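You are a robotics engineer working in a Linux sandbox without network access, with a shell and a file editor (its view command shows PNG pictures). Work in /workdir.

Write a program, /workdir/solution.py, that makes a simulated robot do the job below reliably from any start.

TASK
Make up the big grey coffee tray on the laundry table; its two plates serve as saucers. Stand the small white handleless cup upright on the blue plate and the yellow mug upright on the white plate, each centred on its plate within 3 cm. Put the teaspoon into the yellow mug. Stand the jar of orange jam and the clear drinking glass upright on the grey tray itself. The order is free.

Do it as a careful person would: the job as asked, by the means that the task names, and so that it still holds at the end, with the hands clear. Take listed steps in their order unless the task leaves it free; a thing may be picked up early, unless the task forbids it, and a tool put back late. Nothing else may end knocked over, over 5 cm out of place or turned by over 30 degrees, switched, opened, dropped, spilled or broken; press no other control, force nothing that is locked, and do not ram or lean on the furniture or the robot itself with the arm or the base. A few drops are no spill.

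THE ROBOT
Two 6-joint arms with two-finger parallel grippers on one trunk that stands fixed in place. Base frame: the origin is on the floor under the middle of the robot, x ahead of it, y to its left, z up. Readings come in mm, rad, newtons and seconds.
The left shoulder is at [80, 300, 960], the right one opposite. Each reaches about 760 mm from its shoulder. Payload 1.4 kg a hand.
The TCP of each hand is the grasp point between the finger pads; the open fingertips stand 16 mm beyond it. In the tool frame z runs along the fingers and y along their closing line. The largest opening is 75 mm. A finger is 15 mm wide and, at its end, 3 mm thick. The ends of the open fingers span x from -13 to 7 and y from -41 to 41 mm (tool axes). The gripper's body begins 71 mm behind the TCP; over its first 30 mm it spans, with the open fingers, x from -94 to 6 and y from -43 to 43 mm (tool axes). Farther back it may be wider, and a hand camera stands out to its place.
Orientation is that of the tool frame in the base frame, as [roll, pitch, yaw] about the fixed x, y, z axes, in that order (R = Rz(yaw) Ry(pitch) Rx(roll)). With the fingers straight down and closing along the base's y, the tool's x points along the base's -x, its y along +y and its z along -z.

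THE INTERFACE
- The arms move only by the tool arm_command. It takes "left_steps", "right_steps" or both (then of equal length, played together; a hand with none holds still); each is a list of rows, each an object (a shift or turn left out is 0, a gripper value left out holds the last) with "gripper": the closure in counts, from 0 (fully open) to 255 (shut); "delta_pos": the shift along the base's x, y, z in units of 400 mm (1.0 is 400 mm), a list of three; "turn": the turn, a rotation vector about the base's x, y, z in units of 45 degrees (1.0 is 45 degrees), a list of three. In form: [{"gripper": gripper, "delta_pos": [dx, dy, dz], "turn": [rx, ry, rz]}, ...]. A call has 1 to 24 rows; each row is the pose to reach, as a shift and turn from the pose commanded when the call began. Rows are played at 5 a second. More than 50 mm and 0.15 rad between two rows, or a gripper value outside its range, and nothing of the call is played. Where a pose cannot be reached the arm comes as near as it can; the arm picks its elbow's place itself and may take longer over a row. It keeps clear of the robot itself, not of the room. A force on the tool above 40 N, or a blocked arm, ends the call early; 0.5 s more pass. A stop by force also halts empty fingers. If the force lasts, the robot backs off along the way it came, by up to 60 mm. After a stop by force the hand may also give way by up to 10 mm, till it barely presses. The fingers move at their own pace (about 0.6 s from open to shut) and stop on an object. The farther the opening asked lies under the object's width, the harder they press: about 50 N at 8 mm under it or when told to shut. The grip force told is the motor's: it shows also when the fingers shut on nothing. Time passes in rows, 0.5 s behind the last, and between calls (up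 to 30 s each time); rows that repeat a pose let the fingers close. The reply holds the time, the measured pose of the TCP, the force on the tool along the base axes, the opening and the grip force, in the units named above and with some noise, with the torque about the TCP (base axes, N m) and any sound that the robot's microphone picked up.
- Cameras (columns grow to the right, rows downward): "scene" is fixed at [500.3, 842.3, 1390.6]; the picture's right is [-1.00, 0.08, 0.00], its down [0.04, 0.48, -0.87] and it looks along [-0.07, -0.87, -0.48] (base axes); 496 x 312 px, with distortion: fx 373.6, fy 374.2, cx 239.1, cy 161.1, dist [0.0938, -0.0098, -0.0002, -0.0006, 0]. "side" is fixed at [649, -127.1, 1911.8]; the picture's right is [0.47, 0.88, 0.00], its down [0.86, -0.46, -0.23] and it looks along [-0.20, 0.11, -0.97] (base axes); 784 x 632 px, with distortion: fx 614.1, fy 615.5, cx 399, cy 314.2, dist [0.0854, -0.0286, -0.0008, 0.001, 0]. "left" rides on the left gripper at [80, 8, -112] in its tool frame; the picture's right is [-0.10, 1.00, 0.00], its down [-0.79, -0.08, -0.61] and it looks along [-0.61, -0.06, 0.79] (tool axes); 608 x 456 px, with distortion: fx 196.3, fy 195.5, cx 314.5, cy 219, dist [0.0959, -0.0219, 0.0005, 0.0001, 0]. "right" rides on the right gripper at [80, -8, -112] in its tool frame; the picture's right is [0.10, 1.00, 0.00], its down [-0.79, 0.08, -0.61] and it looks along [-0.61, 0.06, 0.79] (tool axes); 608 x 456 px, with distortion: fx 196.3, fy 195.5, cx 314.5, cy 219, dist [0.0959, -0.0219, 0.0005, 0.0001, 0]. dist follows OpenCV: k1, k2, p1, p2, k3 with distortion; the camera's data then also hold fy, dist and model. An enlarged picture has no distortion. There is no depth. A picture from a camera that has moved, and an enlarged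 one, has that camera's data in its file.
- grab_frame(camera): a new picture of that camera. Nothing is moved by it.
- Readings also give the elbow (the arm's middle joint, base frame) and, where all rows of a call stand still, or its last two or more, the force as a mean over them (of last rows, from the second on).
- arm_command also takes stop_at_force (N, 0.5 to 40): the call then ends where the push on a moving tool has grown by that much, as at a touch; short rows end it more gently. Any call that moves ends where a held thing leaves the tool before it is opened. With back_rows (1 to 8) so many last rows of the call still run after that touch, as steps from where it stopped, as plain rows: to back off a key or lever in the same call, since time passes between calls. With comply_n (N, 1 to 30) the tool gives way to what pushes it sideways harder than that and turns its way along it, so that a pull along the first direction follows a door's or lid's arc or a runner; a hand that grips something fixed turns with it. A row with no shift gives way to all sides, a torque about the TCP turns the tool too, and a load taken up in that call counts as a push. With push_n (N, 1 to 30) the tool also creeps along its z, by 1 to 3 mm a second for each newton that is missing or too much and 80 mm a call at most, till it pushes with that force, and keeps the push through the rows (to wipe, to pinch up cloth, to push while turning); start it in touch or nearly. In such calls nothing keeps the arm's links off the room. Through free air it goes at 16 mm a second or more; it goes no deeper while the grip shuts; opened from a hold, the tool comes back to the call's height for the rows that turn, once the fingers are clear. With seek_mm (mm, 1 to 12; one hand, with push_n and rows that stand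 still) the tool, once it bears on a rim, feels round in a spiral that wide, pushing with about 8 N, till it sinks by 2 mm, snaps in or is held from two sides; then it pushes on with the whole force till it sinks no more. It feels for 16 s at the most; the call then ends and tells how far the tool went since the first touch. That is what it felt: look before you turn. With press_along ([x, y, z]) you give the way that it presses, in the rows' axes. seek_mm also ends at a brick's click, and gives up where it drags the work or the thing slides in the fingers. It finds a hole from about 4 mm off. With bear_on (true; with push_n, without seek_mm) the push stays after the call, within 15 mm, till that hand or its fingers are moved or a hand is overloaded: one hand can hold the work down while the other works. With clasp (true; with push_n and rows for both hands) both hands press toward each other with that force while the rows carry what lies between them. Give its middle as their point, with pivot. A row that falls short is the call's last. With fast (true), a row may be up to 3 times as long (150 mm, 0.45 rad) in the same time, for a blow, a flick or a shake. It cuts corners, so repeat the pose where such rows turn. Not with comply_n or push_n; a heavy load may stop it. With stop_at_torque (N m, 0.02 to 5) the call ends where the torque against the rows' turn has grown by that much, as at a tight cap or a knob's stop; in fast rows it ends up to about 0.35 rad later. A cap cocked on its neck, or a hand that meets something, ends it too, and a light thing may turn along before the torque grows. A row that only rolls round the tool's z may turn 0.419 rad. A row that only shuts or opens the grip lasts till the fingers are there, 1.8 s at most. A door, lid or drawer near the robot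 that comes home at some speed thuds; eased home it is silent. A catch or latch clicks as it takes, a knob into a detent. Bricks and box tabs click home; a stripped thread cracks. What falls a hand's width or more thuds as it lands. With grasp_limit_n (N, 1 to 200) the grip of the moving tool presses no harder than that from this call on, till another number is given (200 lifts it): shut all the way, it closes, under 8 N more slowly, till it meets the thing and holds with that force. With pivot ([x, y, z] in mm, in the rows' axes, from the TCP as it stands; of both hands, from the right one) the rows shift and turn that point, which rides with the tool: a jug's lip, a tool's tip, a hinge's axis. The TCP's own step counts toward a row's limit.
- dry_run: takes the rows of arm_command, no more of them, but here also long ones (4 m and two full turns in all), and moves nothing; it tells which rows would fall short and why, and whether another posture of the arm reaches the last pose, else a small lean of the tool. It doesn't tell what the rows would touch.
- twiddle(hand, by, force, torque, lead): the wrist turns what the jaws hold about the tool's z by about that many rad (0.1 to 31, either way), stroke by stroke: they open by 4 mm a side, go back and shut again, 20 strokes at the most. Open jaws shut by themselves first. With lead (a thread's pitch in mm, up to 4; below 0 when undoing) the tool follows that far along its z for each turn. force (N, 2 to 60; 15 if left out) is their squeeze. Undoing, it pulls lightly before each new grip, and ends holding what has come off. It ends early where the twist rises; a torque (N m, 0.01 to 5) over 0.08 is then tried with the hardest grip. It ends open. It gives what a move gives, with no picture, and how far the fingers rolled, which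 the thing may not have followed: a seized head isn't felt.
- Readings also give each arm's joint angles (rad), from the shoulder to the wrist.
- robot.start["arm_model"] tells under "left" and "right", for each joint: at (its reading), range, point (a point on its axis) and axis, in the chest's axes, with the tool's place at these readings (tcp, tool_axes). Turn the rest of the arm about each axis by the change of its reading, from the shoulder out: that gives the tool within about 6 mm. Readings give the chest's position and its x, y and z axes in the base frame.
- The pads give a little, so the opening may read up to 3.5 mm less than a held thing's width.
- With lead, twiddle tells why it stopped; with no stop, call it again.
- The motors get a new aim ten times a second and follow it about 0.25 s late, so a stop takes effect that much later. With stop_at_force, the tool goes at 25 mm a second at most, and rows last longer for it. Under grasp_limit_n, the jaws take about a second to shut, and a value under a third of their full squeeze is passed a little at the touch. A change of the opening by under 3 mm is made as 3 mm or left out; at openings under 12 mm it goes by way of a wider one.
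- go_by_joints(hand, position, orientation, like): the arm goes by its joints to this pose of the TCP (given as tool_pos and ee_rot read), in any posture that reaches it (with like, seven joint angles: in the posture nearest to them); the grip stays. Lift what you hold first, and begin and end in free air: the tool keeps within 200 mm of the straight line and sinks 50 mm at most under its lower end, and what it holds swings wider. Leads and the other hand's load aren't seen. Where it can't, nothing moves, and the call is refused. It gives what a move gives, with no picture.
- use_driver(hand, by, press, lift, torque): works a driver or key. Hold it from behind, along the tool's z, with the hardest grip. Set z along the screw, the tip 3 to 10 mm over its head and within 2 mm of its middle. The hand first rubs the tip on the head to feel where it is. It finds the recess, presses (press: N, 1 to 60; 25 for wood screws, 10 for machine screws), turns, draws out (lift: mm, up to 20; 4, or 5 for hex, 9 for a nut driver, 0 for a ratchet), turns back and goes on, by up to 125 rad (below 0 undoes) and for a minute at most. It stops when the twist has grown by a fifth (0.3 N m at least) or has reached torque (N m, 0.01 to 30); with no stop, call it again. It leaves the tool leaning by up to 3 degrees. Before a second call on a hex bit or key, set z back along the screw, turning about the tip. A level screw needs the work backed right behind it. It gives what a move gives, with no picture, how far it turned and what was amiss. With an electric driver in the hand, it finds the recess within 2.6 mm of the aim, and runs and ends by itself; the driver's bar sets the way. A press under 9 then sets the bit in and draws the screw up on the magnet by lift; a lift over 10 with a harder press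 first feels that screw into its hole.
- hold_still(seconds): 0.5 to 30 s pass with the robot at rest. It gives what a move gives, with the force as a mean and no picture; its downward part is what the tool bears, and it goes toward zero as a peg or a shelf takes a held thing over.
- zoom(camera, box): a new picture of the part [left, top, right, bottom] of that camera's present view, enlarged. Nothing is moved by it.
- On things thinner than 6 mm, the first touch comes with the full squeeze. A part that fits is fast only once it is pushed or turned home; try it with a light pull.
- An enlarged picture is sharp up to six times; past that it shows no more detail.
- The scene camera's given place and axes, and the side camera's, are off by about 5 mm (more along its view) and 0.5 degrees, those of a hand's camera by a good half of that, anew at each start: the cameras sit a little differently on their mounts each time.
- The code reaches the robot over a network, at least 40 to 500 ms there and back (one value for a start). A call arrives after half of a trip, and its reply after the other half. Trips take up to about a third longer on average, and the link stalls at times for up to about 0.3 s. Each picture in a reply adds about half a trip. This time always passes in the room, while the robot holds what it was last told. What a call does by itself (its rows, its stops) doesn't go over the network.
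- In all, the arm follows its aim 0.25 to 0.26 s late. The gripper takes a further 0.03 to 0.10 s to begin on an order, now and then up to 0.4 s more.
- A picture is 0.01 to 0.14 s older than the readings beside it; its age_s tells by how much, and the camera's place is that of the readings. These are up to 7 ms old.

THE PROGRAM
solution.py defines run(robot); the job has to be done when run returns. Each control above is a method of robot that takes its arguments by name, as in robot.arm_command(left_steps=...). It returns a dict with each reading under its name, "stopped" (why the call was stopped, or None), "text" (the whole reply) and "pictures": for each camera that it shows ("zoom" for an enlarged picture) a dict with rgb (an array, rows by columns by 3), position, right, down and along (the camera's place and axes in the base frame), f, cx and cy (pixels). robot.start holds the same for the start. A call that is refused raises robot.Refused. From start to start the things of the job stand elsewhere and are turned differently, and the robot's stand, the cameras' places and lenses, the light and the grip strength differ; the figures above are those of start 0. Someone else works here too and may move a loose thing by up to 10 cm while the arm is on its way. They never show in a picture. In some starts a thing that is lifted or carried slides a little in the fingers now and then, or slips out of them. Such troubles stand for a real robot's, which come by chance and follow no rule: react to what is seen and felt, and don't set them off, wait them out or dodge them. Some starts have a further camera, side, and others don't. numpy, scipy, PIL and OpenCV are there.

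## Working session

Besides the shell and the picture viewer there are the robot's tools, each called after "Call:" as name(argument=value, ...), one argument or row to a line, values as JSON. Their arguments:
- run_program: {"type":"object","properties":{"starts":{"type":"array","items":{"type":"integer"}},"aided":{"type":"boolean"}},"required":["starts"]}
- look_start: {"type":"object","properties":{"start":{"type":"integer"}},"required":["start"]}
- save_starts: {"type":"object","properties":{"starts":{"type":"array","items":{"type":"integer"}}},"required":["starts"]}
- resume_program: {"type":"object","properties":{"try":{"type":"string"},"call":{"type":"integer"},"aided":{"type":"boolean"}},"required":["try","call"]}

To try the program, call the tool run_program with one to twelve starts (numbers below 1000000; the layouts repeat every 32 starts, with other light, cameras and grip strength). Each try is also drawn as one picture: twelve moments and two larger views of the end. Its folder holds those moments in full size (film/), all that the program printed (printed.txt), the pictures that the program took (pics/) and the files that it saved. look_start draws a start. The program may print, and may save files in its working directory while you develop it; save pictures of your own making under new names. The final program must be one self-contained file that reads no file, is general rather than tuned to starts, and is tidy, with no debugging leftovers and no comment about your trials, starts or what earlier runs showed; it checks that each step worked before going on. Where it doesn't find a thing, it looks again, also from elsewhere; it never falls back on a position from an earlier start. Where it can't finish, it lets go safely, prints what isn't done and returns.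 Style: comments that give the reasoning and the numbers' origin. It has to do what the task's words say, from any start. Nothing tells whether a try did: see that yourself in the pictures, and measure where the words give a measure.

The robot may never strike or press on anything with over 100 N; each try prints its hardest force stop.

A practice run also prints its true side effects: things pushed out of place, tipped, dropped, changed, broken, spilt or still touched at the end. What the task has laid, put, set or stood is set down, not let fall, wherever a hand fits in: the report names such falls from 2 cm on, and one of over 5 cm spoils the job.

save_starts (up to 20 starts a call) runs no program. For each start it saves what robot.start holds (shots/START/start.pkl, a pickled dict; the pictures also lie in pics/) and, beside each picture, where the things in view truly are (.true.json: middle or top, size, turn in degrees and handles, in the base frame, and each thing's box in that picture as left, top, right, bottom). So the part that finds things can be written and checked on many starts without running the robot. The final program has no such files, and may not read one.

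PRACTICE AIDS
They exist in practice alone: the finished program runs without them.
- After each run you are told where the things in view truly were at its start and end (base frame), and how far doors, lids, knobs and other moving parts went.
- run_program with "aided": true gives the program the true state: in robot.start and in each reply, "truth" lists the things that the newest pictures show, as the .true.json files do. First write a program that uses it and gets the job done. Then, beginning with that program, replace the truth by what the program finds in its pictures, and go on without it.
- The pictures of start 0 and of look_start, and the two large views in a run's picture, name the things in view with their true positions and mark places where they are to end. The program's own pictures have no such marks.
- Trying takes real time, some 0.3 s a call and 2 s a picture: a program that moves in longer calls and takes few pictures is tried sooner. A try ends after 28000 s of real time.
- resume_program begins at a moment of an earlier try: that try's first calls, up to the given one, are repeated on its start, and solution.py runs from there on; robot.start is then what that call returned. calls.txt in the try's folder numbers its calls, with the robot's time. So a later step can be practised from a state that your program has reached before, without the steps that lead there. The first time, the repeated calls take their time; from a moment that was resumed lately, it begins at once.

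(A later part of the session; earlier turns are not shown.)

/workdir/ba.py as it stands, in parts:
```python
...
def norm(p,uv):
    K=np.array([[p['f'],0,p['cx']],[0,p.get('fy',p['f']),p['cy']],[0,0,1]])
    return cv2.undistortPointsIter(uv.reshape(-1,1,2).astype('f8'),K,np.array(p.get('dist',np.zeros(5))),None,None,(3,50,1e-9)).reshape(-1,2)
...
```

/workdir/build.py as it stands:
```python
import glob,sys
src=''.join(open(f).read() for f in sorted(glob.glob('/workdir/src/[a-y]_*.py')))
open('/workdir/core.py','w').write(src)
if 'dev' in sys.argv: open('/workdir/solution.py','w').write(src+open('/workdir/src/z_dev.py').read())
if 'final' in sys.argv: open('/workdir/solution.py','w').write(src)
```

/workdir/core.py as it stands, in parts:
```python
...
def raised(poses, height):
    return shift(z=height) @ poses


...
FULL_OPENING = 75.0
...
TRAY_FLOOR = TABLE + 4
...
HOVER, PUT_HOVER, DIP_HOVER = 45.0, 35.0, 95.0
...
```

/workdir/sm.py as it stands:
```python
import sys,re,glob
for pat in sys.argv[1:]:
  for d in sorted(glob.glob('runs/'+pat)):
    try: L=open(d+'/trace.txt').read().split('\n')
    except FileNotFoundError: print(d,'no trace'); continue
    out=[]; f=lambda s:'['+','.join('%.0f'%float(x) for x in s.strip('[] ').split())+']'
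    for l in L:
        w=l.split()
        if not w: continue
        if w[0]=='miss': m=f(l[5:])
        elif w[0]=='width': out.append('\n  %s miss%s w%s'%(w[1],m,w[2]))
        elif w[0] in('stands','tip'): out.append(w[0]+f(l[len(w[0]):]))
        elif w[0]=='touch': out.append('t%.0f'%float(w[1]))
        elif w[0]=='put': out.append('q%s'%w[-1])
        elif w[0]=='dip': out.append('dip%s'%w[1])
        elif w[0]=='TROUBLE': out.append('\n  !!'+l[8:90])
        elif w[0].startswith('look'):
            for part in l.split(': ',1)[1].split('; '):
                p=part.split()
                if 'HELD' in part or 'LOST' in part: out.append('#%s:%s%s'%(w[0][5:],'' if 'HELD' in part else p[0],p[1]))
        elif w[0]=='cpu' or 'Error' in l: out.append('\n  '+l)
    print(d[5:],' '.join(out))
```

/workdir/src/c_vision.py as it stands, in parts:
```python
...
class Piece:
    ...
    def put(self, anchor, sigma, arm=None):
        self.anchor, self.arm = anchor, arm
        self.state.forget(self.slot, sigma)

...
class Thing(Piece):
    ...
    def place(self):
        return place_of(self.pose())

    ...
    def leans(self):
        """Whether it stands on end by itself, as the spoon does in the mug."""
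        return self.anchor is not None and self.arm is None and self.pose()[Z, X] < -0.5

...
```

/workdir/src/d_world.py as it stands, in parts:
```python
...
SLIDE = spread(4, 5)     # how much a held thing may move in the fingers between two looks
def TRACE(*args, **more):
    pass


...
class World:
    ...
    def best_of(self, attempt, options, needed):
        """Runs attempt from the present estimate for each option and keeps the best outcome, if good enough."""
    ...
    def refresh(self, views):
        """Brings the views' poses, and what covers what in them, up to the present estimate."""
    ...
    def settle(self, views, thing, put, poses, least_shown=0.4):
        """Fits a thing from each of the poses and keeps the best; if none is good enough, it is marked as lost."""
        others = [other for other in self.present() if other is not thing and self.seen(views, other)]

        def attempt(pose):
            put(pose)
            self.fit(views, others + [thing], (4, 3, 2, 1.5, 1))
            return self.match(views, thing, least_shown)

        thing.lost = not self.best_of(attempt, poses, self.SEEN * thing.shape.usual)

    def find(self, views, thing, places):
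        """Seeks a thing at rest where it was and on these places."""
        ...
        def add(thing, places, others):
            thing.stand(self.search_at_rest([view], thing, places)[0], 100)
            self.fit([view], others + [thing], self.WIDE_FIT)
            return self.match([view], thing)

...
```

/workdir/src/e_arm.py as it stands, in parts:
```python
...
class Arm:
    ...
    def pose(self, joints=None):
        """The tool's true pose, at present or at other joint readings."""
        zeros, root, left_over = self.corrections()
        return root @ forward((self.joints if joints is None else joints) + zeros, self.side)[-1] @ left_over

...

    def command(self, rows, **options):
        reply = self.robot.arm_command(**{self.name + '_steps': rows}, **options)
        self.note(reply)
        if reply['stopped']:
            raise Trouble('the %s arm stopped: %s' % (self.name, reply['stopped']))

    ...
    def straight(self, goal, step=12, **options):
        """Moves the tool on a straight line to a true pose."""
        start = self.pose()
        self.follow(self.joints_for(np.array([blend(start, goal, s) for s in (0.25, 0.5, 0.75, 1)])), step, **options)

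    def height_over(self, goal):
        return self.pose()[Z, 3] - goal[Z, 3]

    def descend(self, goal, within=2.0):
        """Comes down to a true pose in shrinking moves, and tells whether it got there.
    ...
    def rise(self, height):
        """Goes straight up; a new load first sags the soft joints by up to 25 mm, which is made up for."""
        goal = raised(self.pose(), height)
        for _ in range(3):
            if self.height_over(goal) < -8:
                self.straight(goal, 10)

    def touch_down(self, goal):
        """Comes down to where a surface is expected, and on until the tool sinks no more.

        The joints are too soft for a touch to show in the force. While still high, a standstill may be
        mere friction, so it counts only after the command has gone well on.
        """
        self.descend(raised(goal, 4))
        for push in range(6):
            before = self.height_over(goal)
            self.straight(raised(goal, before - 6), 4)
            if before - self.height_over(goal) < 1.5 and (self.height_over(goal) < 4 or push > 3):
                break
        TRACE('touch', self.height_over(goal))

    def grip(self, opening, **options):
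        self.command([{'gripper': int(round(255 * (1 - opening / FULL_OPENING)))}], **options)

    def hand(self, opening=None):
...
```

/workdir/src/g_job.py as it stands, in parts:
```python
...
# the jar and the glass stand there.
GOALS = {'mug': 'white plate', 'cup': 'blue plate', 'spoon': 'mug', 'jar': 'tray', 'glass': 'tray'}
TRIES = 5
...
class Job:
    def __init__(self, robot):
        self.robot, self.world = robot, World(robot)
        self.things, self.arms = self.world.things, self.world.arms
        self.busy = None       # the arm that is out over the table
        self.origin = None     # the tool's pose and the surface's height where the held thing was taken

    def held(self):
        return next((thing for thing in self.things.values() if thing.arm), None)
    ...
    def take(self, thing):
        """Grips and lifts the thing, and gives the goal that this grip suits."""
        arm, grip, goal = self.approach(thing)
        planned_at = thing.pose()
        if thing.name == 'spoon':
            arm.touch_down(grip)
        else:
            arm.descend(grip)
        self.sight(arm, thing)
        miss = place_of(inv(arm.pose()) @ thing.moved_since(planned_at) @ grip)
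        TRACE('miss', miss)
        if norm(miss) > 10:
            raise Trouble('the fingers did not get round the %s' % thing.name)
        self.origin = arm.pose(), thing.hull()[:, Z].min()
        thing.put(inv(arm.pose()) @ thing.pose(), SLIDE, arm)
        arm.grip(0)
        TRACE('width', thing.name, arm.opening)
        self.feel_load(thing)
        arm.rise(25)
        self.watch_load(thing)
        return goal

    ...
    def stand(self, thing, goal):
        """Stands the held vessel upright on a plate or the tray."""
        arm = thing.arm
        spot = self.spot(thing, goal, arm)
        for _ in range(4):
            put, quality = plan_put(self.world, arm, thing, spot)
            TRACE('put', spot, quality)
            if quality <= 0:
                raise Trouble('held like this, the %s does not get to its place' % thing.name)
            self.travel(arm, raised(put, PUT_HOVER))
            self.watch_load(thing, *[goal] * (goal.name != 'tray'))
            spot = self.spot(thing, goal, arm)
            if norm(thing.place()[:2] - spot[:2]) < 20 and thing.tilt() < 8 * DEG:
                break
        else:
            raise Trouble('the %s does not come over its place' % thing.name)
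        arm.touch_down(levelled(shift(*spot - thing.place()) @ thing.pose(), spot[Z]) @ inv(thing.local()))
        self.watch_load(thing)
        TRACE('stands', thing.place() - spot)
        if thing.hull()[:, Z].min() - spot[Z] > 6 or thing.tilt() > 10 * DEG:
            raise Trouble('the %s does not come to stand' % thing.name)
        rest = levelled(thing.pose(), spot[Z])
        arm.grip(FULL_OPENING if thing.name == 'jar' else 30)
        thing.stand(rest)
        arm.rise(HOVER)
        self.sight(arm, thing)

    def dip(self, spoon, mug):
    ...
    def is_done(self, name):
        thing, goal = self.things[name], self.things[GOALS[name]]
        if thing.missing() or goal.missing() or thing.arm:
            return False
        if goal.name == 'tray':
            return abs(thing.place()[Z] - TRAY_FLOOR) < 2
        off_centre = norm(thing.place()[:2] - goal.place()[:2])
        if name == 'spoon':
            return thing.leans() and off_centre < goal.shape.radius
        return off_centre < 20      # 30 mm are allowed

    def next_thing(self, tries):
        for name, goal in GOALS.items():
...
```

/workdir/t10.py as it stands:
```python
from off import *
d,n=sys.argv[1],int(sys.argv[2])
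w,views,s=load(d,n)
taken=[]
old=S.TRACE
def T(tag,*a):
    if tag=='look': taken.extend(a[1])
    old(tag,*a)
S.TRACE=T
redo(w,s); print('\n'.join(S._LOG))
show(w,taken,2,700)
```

View /workdir/v/a.png

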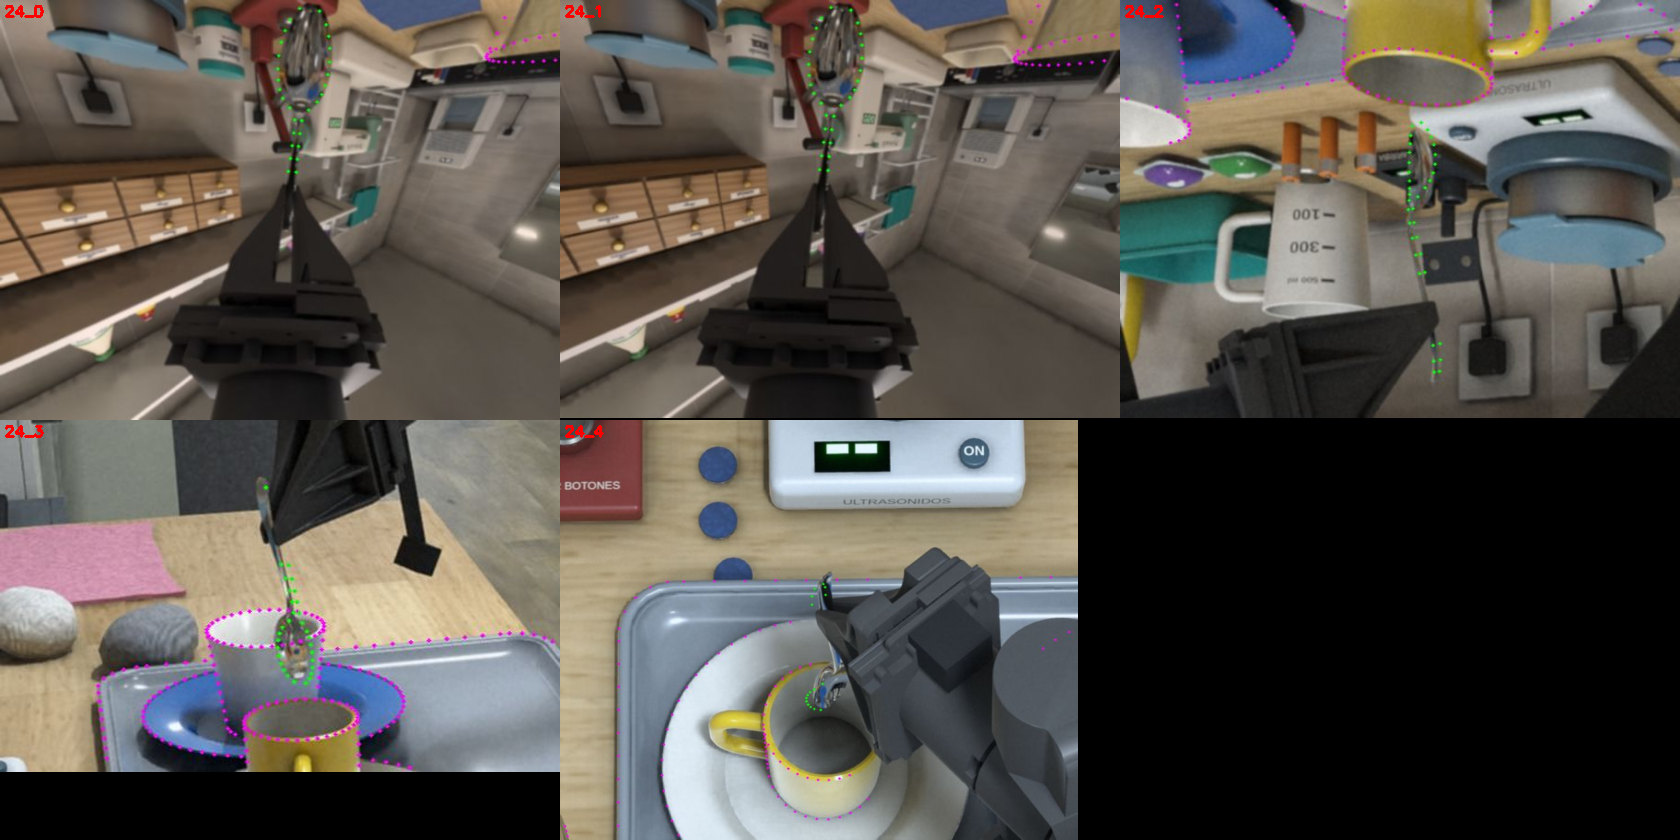

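```bash
cd /workdir && python3 - <<'E'
p='src/d_world.py'; s=open(p).read()
s=s.replace('''        thing.lost = not self.best_of(attempt, poses, self.SEEN * thing.shape.usual)
''','''        thing.lost = not self.best_of(attempt, poses, self.SEEN * thing.shape.usual)
        self.refresh(views)
''')
open(p,'w').write(s)

p='src/e_arm.py'; s=open(p).read()
old=s[s.index("    def touch_down(self, goal):"):s.index("    def grip(self, opening")]
new='''    def touch_down(self, goal):
        """Comes down to where a surface is expected, and on until the tool sinks no more.

        The joints are too soft for a touch to show in the force, and their friction can swallow one push,
        so it takes two pushes in vain to tell a touch; while still high, four.
        """
        self.descend(raised(goal, 4))
        in_vain = 0
        for _ in range(8):
            before = self.height_over(goal)
            self.straight(raised(goal, before - 5), 4)
            in_vain = in_vain + 1 if before - self.height_over(goal) < 1.5 else 0
            if in_vain >= (2 if self.height_over(goal) < 4 else 4):
                break
        TRACE('touch', self.height_over(goal))

'''
s=s.replace(old,new)
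s=s.replace('''    def grip(self, opening, **options):
        self.command([{'gripper': int(round(255 * (1 - opening / FULL_OPENING)))}], **options)
''','''    def grip(self, opening):
        self.command([{'gripper': int(round(255 * (1 - opening / FULL_OPENING)))}])
''')
s=s.replace(", **options","")
open(p,'w').write(s)

p='src/g_job.py'; s=open(p).read()
s=s.replace("GOALS = {'mug': 'white plate', 'cup': 'blue plate', 'spoon': 'mug', 'jar': 'tray', 'glass': 'tray'}",
"GOALS = {'mug': 'white plate', 'spoon': 'mug', 'cup': 'blue plate', 'jar': 'tray', 'glass': 'tray'}")
s=s.replace('''        self.origin = None     # the tool's pose and the surface's height where the held thing was taken
''','''        self.origin = None     # the tool's pose and the surface's height where the held thing was taken
        self.stood = set()     # the vessels that were set down; one that merely fell into place is set down anew
''')
s=s.replace('''        thing.put(inv(arm.pose()) @ thing.pose(), SLIDE, arm)
        arm.grip(0)
''','''        self.stood.discard(thing.name)
        thing.put(inv(arm.pose()) @ thing.pose(), SLIDE, arm)
        arm.grip(0)
''')
s=s.replace('''        thing.stand(rest)
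        arm.rise(HOVER)
''','''        thing.stand(rest)
        self.stood.add(thing.name)
        arm.rise(HOVER)
''')
s=s.replace('''        if goal.name == 'tray':
            return abs(thing.place()[Z] - TRAY_FLOOR) < 2
        off_centre = norm(thing.place()[:2] - goal.place()[:2])
        if name == 'spoon':
            return thing.leans() and off_centre < goal.shape.radius
        return off_centre < 20      # 30 mm are allowed
''','''        off_centre = norm(thing.place()[:2] - goal.place()[:2])
        if name == 'spoon':
            return thing.leans() and off_centre < goal.shape.radius
        in_place = abs(thing.place()[Z] - TRAY_FLOOR) < 2 if goal.name == 'tray' else off_centre < 20   # 30 are allowed
        return in_place and name in self.stood
''')
open(p,'w').write(s)
E
grep -n "options" src/e_arm.py; python3 build.py dev; python3 t10.py runs/016_start16 24
```

```text
best_of ['0.22', '0.23', '0.14', '0.11']
look#0 right n=5: blue 0.95; white 0.91; tray 0.99; mug 0.89[-3,1,0]; cup 1.01[-2,0,0]; glass -0.00[-3,-1,0]; spoon 0.88[-2,1,-2] HELD tilt 86.8(87) x[0.98, 0.02, 0.18] z[0.18, 0.0, -0.98] at [31.0, -0.0, 21.0]
```

Call:
run_program(
  starts=[20,21,22,23,32,33,34,35,36,37,38,39],
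  aided=true,
)

```text
start 20: the program ran to its end; ended at 240 s after 205 calls; force stops 0; side effects: none; picture: runs/017_start20/film.png
truly, at the start (base frame, mm): small cup middle [543.0, -483.0, 899.0], turned 7.0 degrees; plate middle [580.0, -216.0, 875.0], turned 90.0 degrees; mug middle [418.0, 342.0, 901.0], turned 90.0 degrees; plate middle [580.0, -4.0, 875.0], turned 90.0 degrees; teaspoon middle [400.0, -110.0, 871.0], turned 90.0 degrees; apricot jam jar middle [373.0, 188.0, 911.0], turned -154.0 degrees; drip tray top [520.0, -110.0, 864.0], turned 90.0 degrees; drinking glass middle [540.0, 189.0, 913.0], turned 82.0 degrees; denim patch middle [683.0, 302.0, 861.0], its own corners [[623.0, 388.0, 862.0], [612.0, 230.0, 862.0], [739.0, 218.0, 863.0], [750.0, 376.0, 861.0]], 100% lying open; lid middle [373.0, 188.0, 959.0], turned -154.0 degrees; brass bangle middle [670.0, 445.0, 870.0], turned 90.0 degrees; notions tray middle [670.0, 470.0, 880.0], turned -90.0 degrees; coin middle [650.0, -520.0, 861.0], turned 90.0 degrees; steel bobbin middle [670.0, 590.0, 869.0], turned -90.0 degrees; button blank middle [720.0, 50.0, 862.0], turned 90.0 degrees; peg drawer middle [573.0, -650.0, 668.0], slid to 0.0 (shut 0.0, open 368.0)
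truly, at the end (base frame, mm): small cup middle [582.0, -216.0, 908.0], turned 25.0 degrees; plate middle [581.0, -216.0, 875.0], turned 90.0 degrees; mug middle [591.0, 10.0, 910.0], turned 59.0 degrees; plate middle [581.0, -4.0, 875.0], turned 90.0 degrees; teaspoon middle [593.0, 2.0, 930.0], turned -151.0 degrees; apricot jam jar middle [410.0, -75.0, 915.0], turned -179.0 degrees; drip tray top [521.0, -110.0, 864.0], turned 90.0 degrees; drinking glass middle [412.0, 44.0, 917.0], turned 58.0 degrees; lid middle [410.0, -75.0, 963.0], turned -179.0 degrees; drip tray middle [521.0, -110.0, 869.0], turned 90.0 degrees
truly, parts that move: peg drawer slides from 0 (shut) to 368 (open) mm: 0 at the start, 0 to 0 on the way, 0 at the end; bobbin winder slider slides from 0 (shut) to 30 (open) mm: 0 at the start, 0 to 0 on the way, 0 at the end; button press lever turns from -55 (shut) to 0 (open) degrees: -55 at the start, -55 to -55 on the way, -55 at the end; thread drawer slides from 0 (shut) to 368 (open) mm: 0 at the start, 0 to 0 on the way, 0 at the end; ultrasonic start button slides from 0 (shut) to 4 (open) mm: -0 at the start, -0 to -0 on the way, -0 at the end; ultrasonic cleaner lid turns from 0 (shut) to 100 (open) degrees: -0 at the start, -0 to -0 on the way, -0 at the end
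The tray is made up.

start 21: the program ran to its end; ended at 283 s after 192 calls; force stops 0; side effects: none; picture: runs/017_start21/film.png
truly, at the start (base frame, mm): small cup middle [518.0, -375.0, 899.0], turned -116.0 degrees; plate middle [630.0, -166.0, 875.0], turned 90.0 degrees; mug middle [577.0, 447.0, 901.0], turned 90.0 degrees; plate middle [630.0, 46.0, 875.0], turned 90.0 degrees; teaspoon middle [450.0, -60.0, 871.0], turned 90.0 degrees; apricot jam jar middle [473.0, 366.0, 911.0], turned 167.0 degrees; drip tray top [570.0, -60.0, 864.0], turned 90.0 degrees; drinking glass middle [490.0, 259.0, 913.0], turned 79.0 degrees; lid middle [473.0, 366.0, 959.0], turned 167.0 degrees; coin middle [700.0, -470.0, 861.0], turned 90.0 degrees; peg drawer middle [623.0, -600.0, 668.0], slid to 0.0 (shut 0.0, open 368.0); rolled sports sock pair middle [712.0, -347.0, 883.0]; denim patch middle [733.0, 352.0, 861.0], its own corners [[673.0, 438.0, 862.0], [662.0, 280.0, 862.0], [789.0, 268.0, 863.0], [800.0, 426.0, 861.0]], 100% lying open; drip tray middle [570.0, -60.0, 869.0], turned 90.0 degrees
truly, at the end (base frame, mm): small cup middle [635.0, -165.0, 908.0], turned -102.0 degrees; plate middle [631.0, -166.0, 875.0], turned 90.0 degrees; mug middle [624.0, 60.0, 910.0], turned 110.0 degrees; plate middle [631.0, 46.0, 875.0], turned 90.0 degrees; teaspoon middle [653.0, 58.0, 939.0], turned -149.0 degrees; apricot jam jar middle [461.0, -24.0, 915.0], turned 123.0 degrees; drip tray top [572.0, -60.0, 864.0], turned 90.0 degrees; drinking glass middle [461.0, 96.0, 917.0], turned 62.0 degrees; lid middle [461.0, -24.0, 963.0], turned 123.0 degrees
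truly, parts that move: peg drawer slides from 0 (shut) to 368 (open) mm: 0 at the start, 0 to 0 on the way, 0 at the end; bobbin winder slider slides from 0 (shut) to 30 (open) mm: 0 at the start, 0 to 0 on the way, 0 at the end; ultrasonic start button slides from 0 (shut) to 4 (open) mm: -0 at the start, -0 to -0 on the way, -0 at the end; button press lever turns from -55 (shut) to 0 (open) degrees: -55 at the start, -55 to -55 on the way, -55 at the end; ultrasonic cleaner lid turns from 0 (shut) to 100 (open) degrees: -0 at the start, -0 to -0 on the way, -0 at the end
The tray is made up.

start 22: the program did not end by itself; ended at 15 s after 20 calls; force stops 0; side effects: none; picture: runs/017_start22/film.png
truly, at the start (base frame, mm): small cup middle [604.0, -333.0, 899.0], turned 78.0 degrees; plate middle [630.0, -66.0, 875.0], turned 90.0 degrees; mug middle [589.0, 441.0, 901.0], turned 90.0 degrees; plate middle [630.0, 146.0, 875.0], turned 90.0 degrees; teaspoon middle [450.0, 40.0, 871.0], turned 90.0 degrees; apricot jam jar middle [426.0, 412.0, 911.0], turned 83.0 degrees; drip tray top [570.0, 40.0, 864.0], turned 90.0 degrees; drinking glass middle [602.0, 324.0, 913.0], turned 6.0 degrees; lid middle [426.0, 412.0, 959.0], turned 83.0 degrees; coin middle [700.0, -370.0, 861.0], turned 90.0 degrees; rolled sports sock pair middle [712.0, -247.0, 883.0]; drip tray middle [570.0, 40.0, 869.0], turned 90.0 degrees; peg drawer middle [623.0, -500.0, 668.0], slid to 0.0 (shut 0.0, open 368.0); rolled sports sock pair middle [809.0, -327.0, 884.0]
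truly, at the end (base frame, mm): small cup middle [604.0, -333.0, 899.0], turned 78.0 degrees; plate middle [630.0, -66.0, 875.0], turned 90.0 degrees; mug middle [589.0, 441.0, 901.0], turned 90.0 degrees; plate middle [630.0, 146.0, 875.0], turned 90.0 degrees; teaspoon middle [450.0, 40.0, 871.0], turned 90.0 degrees; apricot jam jar middle [426.0, 412.0, 911.0], turned 83.0 degrees; drip tray top [570.0, 40.0, 864.0], turned 90.0 degrees; drinking glass middle [602.0, 324.0, 913.0], turned 6.0 degrees; lid middle [426.0, 412.0, 959.0], turned 83.0 degrees
truly, parts that move: peg drawer slides from 0 (shut) to 368 (open) mm: 0 at the start, 0 to 0 on the way, 0 at the end

start 23: the program ran to its end; ended at 221 s after 212 calls; force stops 0; side effects: none; picture: runs/017_start23/film.png
truly, at the start (base frame, mm): small cup middle [622.0, -457.0, 899.0], turned -173.0 degrees; plate middle [630.0, -166.0, 875.0], turned 90.0 degrees; mug middle [543.0, 411.0, 901.0], turned 90.0 degrees; plate middle [630.0, 46.0, 875.0], turned 90.0 degrees; teaspoon middle [450.0, -60.0, 871.0], turned 90.0 degrees; apricot jam jar middle [416.0, 271.0, 911.0], turned 2.0 degrees; drip tray top [570.0, -60.0, 864.0], turned 90.0 degrees; drinking glass middle [539.0, 238.0, 913.0], turned -14.0 degrees; lid middle [416.0, 271.0, 959.0], turned 2.0 degrees; brass bangle middle [720.0, 495.0, 870.0], turned 90.0 degrees; thread drawer middle [623.0, 540.0, 668.0], slid to 0.0 (shut 0.0, open 368.0); drip tray middle [570.0, -60.0, 869.0], turned 90.0 degrees; notions tray middle [720.0, 520.0, 880.0], turned -90.0 degrees; denim patch middle [733.0, 352.0, 861.0], its own corners [[673.0, 438.0, 862.0], [662.0, 280.0, 862.0], [789.0, 268.0, 863.0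], [800.0, 426.0, 861.0]], 100% lying open; rolled sports sock pair middle [712.0, -347.0, 883.0]; steel bobbin middle [720.0, 640.0, 869.0], turned -90.0 degrees
truly, at the end (base frame, mm): small cup middle [633.0, -165.0, 908.0], turned -145.0 degrees; plate middle [630.0, -166.0, 875.0], turned 90.0 degrees; mug middle [641.0, 61.0, 910.0], turned 60.0 degrees; plate middle [630.0, 46.0, 875.0], turned 90.0 degrees; teaspoon middle [643.0, 51.0, 931.0], turned -167.0 degrees; apricot jam jar middle [459.0, -25.0, 915.0], turned -34.0 degrees; drip tray top [570.0, -60.0, 864.0], turned 90.0 degrees; drinking glass middle [462.0, 94.0, 917.0], turned -33.0 degrees; lid middle [459.0, -25.0, 963.0], turned -34.0 degrees
truly, parts that move: thread drawer slides from 0 (shut) to 368 (open) mm: 0 at the start, 0 to 0 on the way, 0 at the end; bobbin winder slider slides from 0 (shut) to 30 (open) mm: 0 at the start, 0 to 0 on the way, 0 at the end; button press lever turns from -55 (shut) to 0 (open) degrees: -55 at the start, -55 to -55 on the way, -55 at the end; ultrasonic start button slides from 0 (shut) to 4 (open) mm: -0 at the start, -0 to -0 on the way, -0 at the end; ultrasonic cleaner lid turns from 0 (shut) to 100 (open) degrees: -0 at the start, -0 to -0 on the way, -0 at the end
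The tray is made up.

start 32: the program ran to its end; ended at 220 s after 203 calls; force stops 0; side effects: none; picture: runs/017_start32/film.png
truly, at the start (base frame, mm): small cup middle [591.0, -356.0, 899.0], turned 20.0 degrees; plate middle [630.0, -166.0, 875.0], turned 90.0 degrees; mug middle [532.0, 370.0, 901.0], turned 90.0 degrees; plate middle [630.0, 46.0, 875.0], turned 90.0 degrees; teaspoon middle [450.0, -60.0, 871.0], turned 90.0 degrees; apricot jam jar middle [471.0, 233.0, 911.0], turned 151.0 degrees; drip tray top [570.0, -60.0, 864.0], turned 90.0 degrees; drinking glass middle [584.0, 249.0, 913.0], turned -165.0 degrees; lid middle [471.0, 233.0, 959.0], turned 151.0 degrees; drip tray middle [570.0, -60.0, 869.0], turned 90.0 degrees; rolled sports sock pair middle [712.0, -347.0, 883.0]; coin middle [700.0, -470.0, 861.0], turned 90.0 degrees; denim patch middle [733.0, 352.0, 861.0], its own corners [[673.0, 438.0, 862.0], [662.0, 280.0, 862.0], [789.0, 268.0, 863.0], [800.0, 426.0, 861.0]], 100% lying open
truly, at the end (base frame, mm): small cup middle [632.0, -164.0, 908.0], turned 37.0 degrees; plate middle [630.0, -166.0, 875.0], turned 90.0 degrees; mug middle [636.0, 62.0, 910.0], turned 78.0 degrees; plate middle [630.0, 46.0, 875.0], turned 90.0 degrees; teaspoon middle [642.0, 52.0, 930.0], turned -142.0 degrees; apricot jam jar middle [460.0, -23.0, 915.0], turned 123.0 degrees; drip tray top [570.0, -60.0, 864.0], turned 90.0 degrees; drinking glass middle [460.0, 94.0, 917.0], turned 173.0 degrees; lid middle [460.0, -23.0, 963.0], turned 123.0 degrees
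truly, parts that move: button press lever turns from -55 (shut) to 0 (open) degrees: -55 at the start, -55 to -55 on the way, -55 at the end; bobbin winder slider slides from 0 (shut) to 30 (open) mm: 0 at the start, 0 to 0 on the way, 0 at the end; thread drawer slides from 0 (shut) to 368 (open) mm: 0 at the start, 0 to 0 on the way, 0 at the end; ultrasonic start button slides from 0 (shut) to 4 (open) mm: -0 at the start, -0 to -0 on the way, -0 at the end; ultrasonic cleaner lid turns from 0 (shut) to 100 (open) degrees: -0 at the start, -0 to -0 on the way, -0 at the end
The tray is made up.

start 33: the program ran to its end; ended at 271 s after 215 calls; force stops 0; side effects: none; picture: runs/017_start33/film.png
truly, at the start (base frame, mm): small cup middle [598.0, -457.0, 899.0], turned 134.0 degrees; plate middle [630.0, -166.0, 875.0], turned 90.0 degrees; mug middle [584.0, 392.0, 901.0], turned 90.0 degrees; plate middle [630.0, 46.0, 875.0], turned 90.0 degrees; teaspoon middle [450.0, -60.0, 871.0], turned 90.0 degrees; apricot jam jar middle [410.0, 280.0, 911.0], turned -167.0 degrees; drip tray top [570.0, -60.0, 864.0], turned 90.0 degrees; drinking glass middle [616.0, 225.0, 913.0], turned 5.0 degrees; lid middle [410.0, 280.0, 959.0], turned -167.0 degrees; coin middle [700.0, -470.0, 861.0], turned 90.0 degrees; brass bangle middle [720.0, 495.0, 870.0], turned 90.0 degrees; thread drawer middle [623.0, 540.0, 668.0], slid to 0.0 (shut 0.0, open 368.0); denim patch middle [733.0, 352.0, 861.0], its own corners [[673.0, 438.0, 862.0], [662.0, 280.0, 862.0], [789.0, 268.0, 863.0], [800.0, 426.0, 861.0]], 100% lying open; notions tray middle [720.0, 520.0, 880.0], turned -90.0 degrees; peg drawer middle [623.0, -600.0, 668.0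], slid to 0.0 (shut 0.0, open 368.0); rolled sports sock pair middle [712.0, -347.0, 883.0]
truly, at the end (base frame, mm): small cup middle [633.0, -165.0, 908.0], turned 135.0 degrees; plate middle [630.0, -166.0, 875.0], turned 90.0 degrees; mug middle [639.0, 62.0, 910.0], turned 71.0 degrees; plate middle [630.0, 46.0, 875.0], turned 90.0 degrees; teaspoon middle [658.0, 55.0, 938.0], turned -153.0 degrees; apricot jam jar middle [460.0, -20.0, 915.0], turned 163.0 degrees; drip tray top [570.0, -60.0, 864.0], turned 90.0 degrees; drinking glass middle [461.0, 93.0, 917.0], turned -27.0 degrees; lid middle [460.0, -20.0, 963.0], turned 163.0 degrees
truly, parts that move: thread drawer slides from 0 (shut) to 368 (open) mm: 0 at the start, 0 to 0 on the way, 0 at the end; peg drawer slides from 0 (shut) to 368 (open) mm: 0 at the start, 0 to 0 on the way, 0 at the end; bobbin winder slider slides from 0 (shut) to 30 (open) mm: 0 at the start, 0 to 0 on the way, 0 at the end; button press lever turns from -55 (shut) to 0 (open) degrees: -55 at the start, -55 to -55 on the way, -55 at the end; ultrasonic start button slides from 0 (shut) to 4 (open) mm: -0 at the start, -0 to -0 on the way, -0 at the end; ultrasonic cleaner lid turns from 0 (shut) to 100 (open) degrees: -0 at the start, -0 to -0 on the way, -0 at the end
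The tray is made up.

start 34: the program ran to its end; ended at 247 s after 199 calls; force stops 0; side effects: none; picture: runs/017_start34/film.png
truly, at the start (base frame, mm): small cup middle [469.0, -483.0, 899.0], turned 88.0 degrees; plate middle [529.0, -218.0, 875.0], turned 90.0 degrees; mug middle [488.0, 376.0, 901.0], turned 90.0 degrees; plate middle [529.0, -6.0, 875.0], turned 90.0 degrees; teaspoon middle [349.0, -113.0, 871.0], turned 90.0 degrees; apricot jam jar middle [347.0, 199.0, 911.0], turned 133.0 degrees; drip tray top [468.0, -115.0, 864.0], turned 90.0 degrees; drinking glass middle [471.0, 238.0, 913.0], turned -51.0 degrees; lid middle [347.0, 199.0, 959.0], turned 133.0 degrees; denim patch middle [633.0, 302.0, 861.0], its own corners [[573.0, 388.0, 862.0], [562.0, 230.0, 862.0], [689.0, 218.0, 863.0], [700.0, 376.0, 861.0]], 100% lying open; coin middle [600.0, -520.0, 861.0], turned 90.0 degrees; brass bangle middle [620.0, 445.0, 870.0], turned 90.0 degrees; rolled sports sock pair middle [612.0, -397.0, 883.0]; notions tray middle [620.0, 470.0, 880.0], turned -90.0 degrees; thread drawer middle [523.0, 490.0, 668.0], slid to 0.0 (shut 0.0, open 368.0); peg drawer middle [523.0, -650.0, 668.0], slid to 0.0 (shut 0.0, open 368.0)
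truly, at the end (base frame, mm): small cup middle [533.0, -217.0, 908.0], turned 117.0 degrees; plate middle [530.0, -218.0, 875.0], turned 90.0 degrees; mug middle [546.0, 0.0, 910.0], turned 21.0 degrees; plate middle [529.0, -6.0, 875.0], turned 90.0 degrees; teaspoon middle [541.0, -1.0, 930.0], turned -155.0 degrees; apricot jam jar middle [355.0, -79.0, 915.0], turned 101.0 degrees; drip tray top [469.0, -114.0, 864.0], turned 90.0 degrees; drinking glass middle [359.0, 39.0, 917.0], turned -82.0 degrees; lid middle [355.0, -79.0, 963.0], turned 101.0 degrees; drip tray middle [469.0, -114.0, 869.0], turned 90.0 degrees
truly, parts that move: thread drawer slides from 0 (shut) to 368 (open) mm: 0 at the start, 0 to 0 on the way, 0 at the end; peg drawer slides from 0 (shut) to 368 (open) mm: 0 at the start, 0 to 0 on the way, 0 at the end; bobbin winder slider slides from 0 (shut) to 30 (open) mm: 0 at the start, 0 to 0 on the way, 0 at the end; ultrasonic start button slides from 0 (shut) to 4 (open) mm: -0 at the start, -0 to -0 on the way, -0 at the end; button press lever turns from -55 (shut) to 0 (open) degrees: -55 at the start, -55 to -55 on the way, -55 at the end; ultrasonic cleaner lid turns from 0 (shut) to 100 (open) degrees: -0 at the start, -0 to -0 on the way, -0 at the end
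The tray is made up.

start 35: the simulator could not run this start; take another

start 36: the program ran to its end; ended at 341 s after 260 calls; force stops 0; side effects: none; picture: runs/017_start36/film.png
truly, at the start (base frame, mm): small cup middle [589.0, -445.0, 899.0], turned -34.0 degrees; plate middle [630.0, -166.0, 875.0], turned 90.0 degrees; mug middle [603.0, 364.0, 901.0], turned 90.0 degrees; plate middle [630.0, 46.0, 875.0], turned 90.0 degrees; teaspoon middle [450.0, -60.0, 871.0], turned 90.0 degrees; apricot jam jar middle [415.0, 272.0, 911.0], turned 29.0 degrees; drip tray top [570.0, -60.0, 864.0], turned 90.0 degrees; drinking glass middle [594.0, 242.0, 913.0], turned -104.0 degrees; lid middle [415.0, 272.0, 959.0], turned 29.0 degrees; coin middle [700.0, -470.0, 861.0], turned 90.0 degrees; brass bangle middle [720.0, 495.0, 870.0], turned 90.0 degrees; thread drawer middle [623.0, 540.0, 668.0], slid to 0.0 (shut 0.0, open 368.0); peg drawer middle [623.0, -600.0, 668.0], slid to 0.0 (shut 0.0, open 368.0); notions tray middle [720.0, 520.0, 880.0], turned -90.0 degrees; denim patch middle [733.0, 352.0, 861.0], its own corners [[673.0, 438.0, 862.0], [662.0, 280.0, 862.0], [789.0, 268.0, 863.0], [800.0, 426.0, 861.0]], 100% lying open; rolled sports sock pair middle [712.0, -347.0, 883.0]
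truly, at the end (base frame, mm): small cup middle [634.0, -165.0, 908.0], turned 10.0 degrees; plate middle [631.0, -165.0, 875.0], turned 90.0 degrees; mug middle [628.0, 60.0, 910.0], turned 108.0 degrees; plate middle [631.0, 47.0, 875.0], turned 90.0 degrees; teaspoon middle [659.0, 50.0, 938.0], turned -153.0 degrees; apricot jam jar middle [462.0, -23.0, 915.0], turned -2.0 degrees; drip tray top [571.0, -59.0, 864.0], turned 90.0 degrees; drinking glass middle [463.0, 96.0, 917.0], turned -126.0 degrees; lid middle [462.0, -23.0, 963.0], turned -2.0 degrees
truly, parts that move: thread drawer slides from 0 (shut) to 368 (open) mm: 0 at the start, 0 to 0 on the way, 0 at the end; peg drawer slides from 0 (shut) to 368 (open) mm: 0 at the start, 0 to 0 on the way, 0 at the end; bobbin winder slider slides from 0 (shut) to 30 (open) mm: 0 at the start, 0 to 0 on the way, 0 at the end; button press lever turns from -55 (shut) to 0 (open) degrees: -55 at the start, -55 to -55 on the way, -55 at the end; ultrasonic start button slides from 0 (shut) to 4 (open) mm: -0 at the start, -0 to -0 on the way, -0 at the end; ultrasonic cleaner lid turns from 0 (shut) to 100 (open) degrees: -0 at the start, -0 to -0 on the way, -0 at the end
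The tray is made up.

start 37: the program ran to its end; ended at 349 s after 223 calls; force stops 0; side effects: cup tipped; cup was dropped, not set down; mug was let fall 11 cm into its place; picture: runs/017_start37/film.png
truly, at the start (base frame, mm): small cup middle [531.0, -415.0, 899.0], turned 85.0 degrees; plate middle [630.0, -166.0, 875.0], turned 90.0 degrees; mug middle [492.0, 410.0, 901.0], turned 90.0 degrees; plate middle [630.0, 46.0, 875.0], turned 90.0 degrees; teaspoon middle [450.0, -60.0, 871.0], turned 90.0 degrees; apricot jam jar middle [464.0, 232.0, 911.0], turned -63.0 degrees; drip tray top [570.0, -60.0, 864.0], turned 90.0 degrees; drinking glass middle [570.0, 220.0, 913.0], turned 90.0 degrees; lid middle [464.0, 232.0, 959.0], turned -63.0 degrees; coin middle [700.0, -470.0, 861.0], turned 90.0 degrees; peg drawer middle [623.0, -600.0, 668.0], slid to 0.0 (shut 0.0, open 368.0); rolled sports sock pair middle [712.0, -347.0, 883.0]; denim patch middle [733.0, 352.0, 861.0], its own corners [[673.0, 438.0, 862.0], [662.0, 280.0, 862.0], [789.0, 268.0, 863.0], [800.0, 426.0, 861.0]], 100% lying open; drip tray middle [570.0, -60.0, 869.0], turned 90.0 degrees
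truly, at the end (base frame, mm): small cup middle [634.0, -165.0, 908.0], turned 134.0 degrees; plate middle [630.0, -166.0, 875.0], turned 90.0 degrees; mug middle [710.0, 160.0, 899.0], turned 82.0 degrees; plate middle [630.0, 45.0, 875.0], turned 90.0 degrees; teaspoon middle [450.0, -60.0, 871.0], turned 90.0 degrees; apricot jam jar middle [520.0, -63.0, 915.0], turned -93.0 degrees; drip tray top [570.0, -60.0, 864.0], turned 90.0 degrees; drinking glass middle [460.0, 95.0, 917.0], turned 58.0 degrees; lid middle [520.0, -63.0, 963.0], turned -93.0 degrees
truly, parts that move: peg drawer slides from 0 (shut) to 368 (open) mm: 0 at the start, 0 to 0 on the way, 0 at the end; bobbin winder slider slides from 0 (shut) to 30 (open) mm: 0 at the start, 0 to 0 on the way, 0 at the end; thread drawer slides from 0 (shut) to 368 (open) mm: 0 at the start, 0 to 0 on the way, 0 at the end; button press lever turns from -55 (shut) to 0 (open) degrees: -55 at the start, -55 to -55 on the way, -55 at the end; ultrasonic start button slides from 0 (shut) to 4 (open) mm: -0 at the start, -0 to -0 on the way, -0 at the end
Trouble: the left arm stopped: stopped in row 16 (left hand): the held thing left the tool; the commanded pose is now the measured one
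Trouble: the fingers do not hold the mug
Not done: the mug (white plate), the spoon (mug)

start 38: the program ran to its end; ended at 289 s after 210 calls; force stops 0; side effects: none; picture: runs/017_start38/film.png
truly, at the start (base frame, mm): small cup middle [424.0, -417.0, 899.0], turned 158.0 degrees; plate middle [580.0, -216.0, 875.0], turned 90.0 degrees; mug middle [554.0, 446.0, 901.0], turned 90.0 degrees; plate middle [580.0, -4.0, 875.0], turned 90.0 degrees; teaspoon middle [400.0, -110.0, 871.0], turned 90.0 degrees; apricot jam jar middle [372.0, 253.0, 911.0], turned 26.0 degrees; drip tray top [520.0, -110.0, 864.0], turned 90.0 degrees; drinking glass middle [500.0, 222.0, 913.0], turned -35.0 degrees; lid middle [372.0, 253.0, 959.0], turned 26.0 degrees; brass bangle middle [670.0, 445.0, 870.0], turned 90.0 degrees; notions tray middle [670.0, 470.0, 880.0], turned -90.0 degrees; thread drawer middle [573.0, 490.0, 668.0], slid to 0.0 (shut 0.0, open 368.0); denim patch middle [683.0, 302.0, 861.0], its own corners [[623.0, 388.0, 862.0], [612.0, 230.0, 862.0], [739.0, 218.0, 863.0], [750.0, 376.0, 861.0]], 100% lying open; steel bobbin middle [670.0, 590.0, 869.0], turned -90.0 degrees; steel bobbin middle [670.0, 630.0, 869.0], turned -90.0 degrees; coin middle [650.0, -520.0, 861.0], turned 90.0 degrees
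truly, at the end (base frame, mm): small cup middle [582.0, -215.0, 908.0], turned -171.0 degrees; plate middle [581.0, -216.0, 875.0], turned 90.0 degrees; mug middle [595.0, 7.0, 910.0], turned 42.0 degrees; plate middle [581.0, -4.0, 875.0], turned 90.0 degrees; teaspoon middle [594.0, 0.0, 930.0], turned -157.0 degrees; apricot jam jar middle [413.0, -75.0, 915.0], turned -7.0 degrees; drip tray top [521.0, -110.0, 864.0], turned 90.0 degrees; drinking glass middle [412.0, 43.0, 917.0], turned -59.0 degrees; lid middle [413.0, -75.0, 963.0], turned -7.0 degrees; drip tray middle [521.0, -110.0, 869.0], turned 90.0 degrees
truly, parts that move: thread drawer slides from 0 (shut) to 368 (open) mm: 0 at the start, 0 to 0 on the way, 0 at the end; bobbin winder slider slides from 0 (shut) to 30 (open) mm: 0 at the start, 0 to 0 on the way, 0 at the end; ultrasonic start button slides from 0 (shut) to 4 (open) mm: -0 at the start, -0 to -0 on the way, -0 at the end; button press lever turns from -55 (shut) to 0 (open) degrees: -55 at the start, -55 to -55 on the way, -55 at the end; ultrasonic cleaner lid turns from 0 (shut) to 100 (open) degrees: -0 at the start, -0 to -0 on the way, -0 at the end
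The tray is made up.

start 39: the program ran to its end; ended at 239 s after 214 calls; force stops 0; side effects: none; picture: runs/017_start39/film.png
truly, at the start (base frame, mm): small cup middle [566.0, -401.0, 899.0], turned 158.0 degrees; plate middle [630.0, -166.0, 875.0], turned 90.0 degrees; mug middle [519.0, 413.0, 901.0], turned 90.0 degrees; plate middle [630.0, 46.0, 875.0], turned 90.0 degrees; teaspoon middle [450.0, -60.0, 871.0], turned 90.0 degrees; apricot jam jar middle [413.0, 253.0, 911.0], turned -111.0 degrees; drip tray top [570.0, -60.0, 864.0], turned 90.0 degrees; drinking glass middle [559.0, 233.0, 913.0], turned 171.0 degrees; lid middle [413.0, 253.0, 959.0], turned -111.0 degrees; brass bangle middle [720.0, 495.0, 870.0], turned 90.0 degrees; coin middle [700.0, -470.0, 861.0], turned 90.0 degrees; thread drawer middle [623.0, 540.0, 668.0], slid to 0.0 (shut 0.0, open 368.0); denim patch middle [733.0, 352.0, 861.0], its own corners [[673.0, 438.0, 862.0], [662.0, 280.0, 862.0], [789.0, 268.0, 863.0], [800.0, 426.0, 861.0]], 100% lying open; notions tray middle [720.0, 520.0, 880.0], turned -90.0 degrees; peg drawer middle [623.0, -600.0, 668.0], slid to 0.0 (shut 0.0, open 368.0); rolled sports sock pair middle [712.0, -347.0, 883.0]
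truly, at the end (base frame, mm): small cup middle [628.0, -162.0, 908.0], turned -159.0 degrees; plate middle [631.0, -166.0, 875.0], turned 90.0 degrees; mug middle [647.0, 59.0, 910.0], turned 48.0 degrees; plate middle [631.0, 46.0, 875.0], turned 90.0 degrees; teaspoon middle [657.0, 58.0, 938.0], turned -157.0 degrees; apricot jam jar middle [460.0, -25.0, 915.0], turned -146.0 degrees; drip tray top [571.0, -59.0, 864.0], turned 90.0 degrees; drinking glass middle [463.0, 95.0, 917.0], turned 147.0 degrees; lid middle [460.0, -25.0, 963.0], turned -146.0 degrees
truly, parts that move: thread drawer slides from 0 (shut) to 368 (open) mm: 0 at the start, 0 to 0 on the way, 0 at the end; peg drawer slides from 0 (shut) to 368 (open) mm: 0 at the start, 0 to 0 on the way, 0 at the end; bobbin winder slider slides from 0 (shut) to 30 (open) mm: 0 at the start, 0 to 0 on the way, 0 at the end; button press lever turns from -55 (shut) to 0 (open) degrees: -55 at the start, -55 to -55 on the way, -55 at the end; ultrasonic start button slides from 0 (shut) to 4 (open) mm: -0 at the start, -0 to -0 on the way, -0 at the end; ultrasonic cleaner lid turns from 0 (shut) to 100 (open) degrees: -0 at the start, -0 to -0 on the way, -0 at the end
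The tray is made up.
```

```bash
cd /workdir; ls runs/017_start22 runs/017_start22/pics; cat runs/017_start22/calls.txt | tail -22 | cut -c1-150; cat runs/017_start22/printed.txt; tail -5 runs/014_start2/calls.txt | cut -c1-150; tail -5 runs/014_start7/calls.txt | cut -c1-150; free -m; cat t_mem.py; python3 sm.py '017*' | grep -v "^  [a-z]* miss" | head -50
```

```text
runs/017_start22:
calls.txt
film
film.png
pics
printed.txt
solution.py

runs/017_start22/pics:
000_left.json
000_left.png
000_right.json
000_right.png
000_scene.json
000_scene.png
000_side.json
000_side.png
003_zoom.json
003_zoom.png
007_zoom.json
007_zoom.png
008_right.json
008_right.png
009_left.json
009_left.png
010_scene.json
010_scene.png
011_side.json
011_side.png
012_zoom.json
012_zoom.png
014_zoom.json
014_zoom.png
015_zoom.json
015_zoom.png
016_zoom.json
016_zoom.png
017_zoom.json
017_zoom.png
018_zoom.json
018_zoom.png
019_zoom.json
019_zoom.png
020_zoom.json
020_zoom.png
021_zoom.json
021_zoom.png
022_zoom.json
022_zoom.png
1 2.0 s arm_command
2 4.1 s arm_command
3 4.2 s zoom
4 6.3 s arm_command
5 8.0 s arm_command
6 8.1 s zoom
7 8.3 s grab_frame
8 8.4 s grab_frame
9 8.6 s grab_frame
10 8.8 s grab_frame
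11 13.7 s zoom
12 13.8 s zoom
13 14.0 s zoom
14 14.2 s zoom
15 14.3 s zoom
16 14.5 s zoom
17 14.6 s zoom
18 14.8 s zoom
19 15.0 s zoom
20 15.2 s zoom
16 15.6 s zoom
17 15.7 s zoom
18 16.1 s zoom
19 16.3 s zoom
20 16.5 s zoom
16 17.0 s zoom
17 17.2 s zoom
18 17.4 s zoom
19 17.6 s zoom
20 17.8 s zoom
               total        used        free      shared  buff/cache   available
Mem:            3984         370        3429          13         416        3614
Swap:              0           0           0
from off import *
import resource
w,views,s=load('runs/014_start3',0); del views
print('base',resource.getrusage(0).ru_maxrss//1024); t=time.process_time()
redo(w,s); print('peak MB',resource.getrusage(0).ru_maxrss//1024,time.process_time()-t); print(S._LOG[-1])
017_start20 
  cpu 141 s, calls 205
017_start21 
  cpu 135 s, calls 192
runs/017_start22 no trace
017_start23 
  cpu 138 s, calls 212
017_start32 
  cpu 142 s, calls 203
017_start33 
  cpu 142 s, calls 215
017_start34 
  cpu 137 s, calls 199
runs/017_start35 no trace
017_start36 
  cpu 172 s, calls 260
017_start37 
  !!the left arm stopped: stopped in row 16 (left hand): the held thing left the tool; 
  !!the fingers do not hold the mug #5:mug-0.20!LOST[-58,24,2] #6:mug-0.21!LOST[-58,24,2] #7:mug-0.21!LOST[-58,24,2] #8:mug-!LOST #9:mug-!LOST #10:mug-!LOST 
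  cpu 140 s, calls 223
017_start38 
  cpu 136 s, calls 210
017_start39 
  cpu 142 s, calls 214
```

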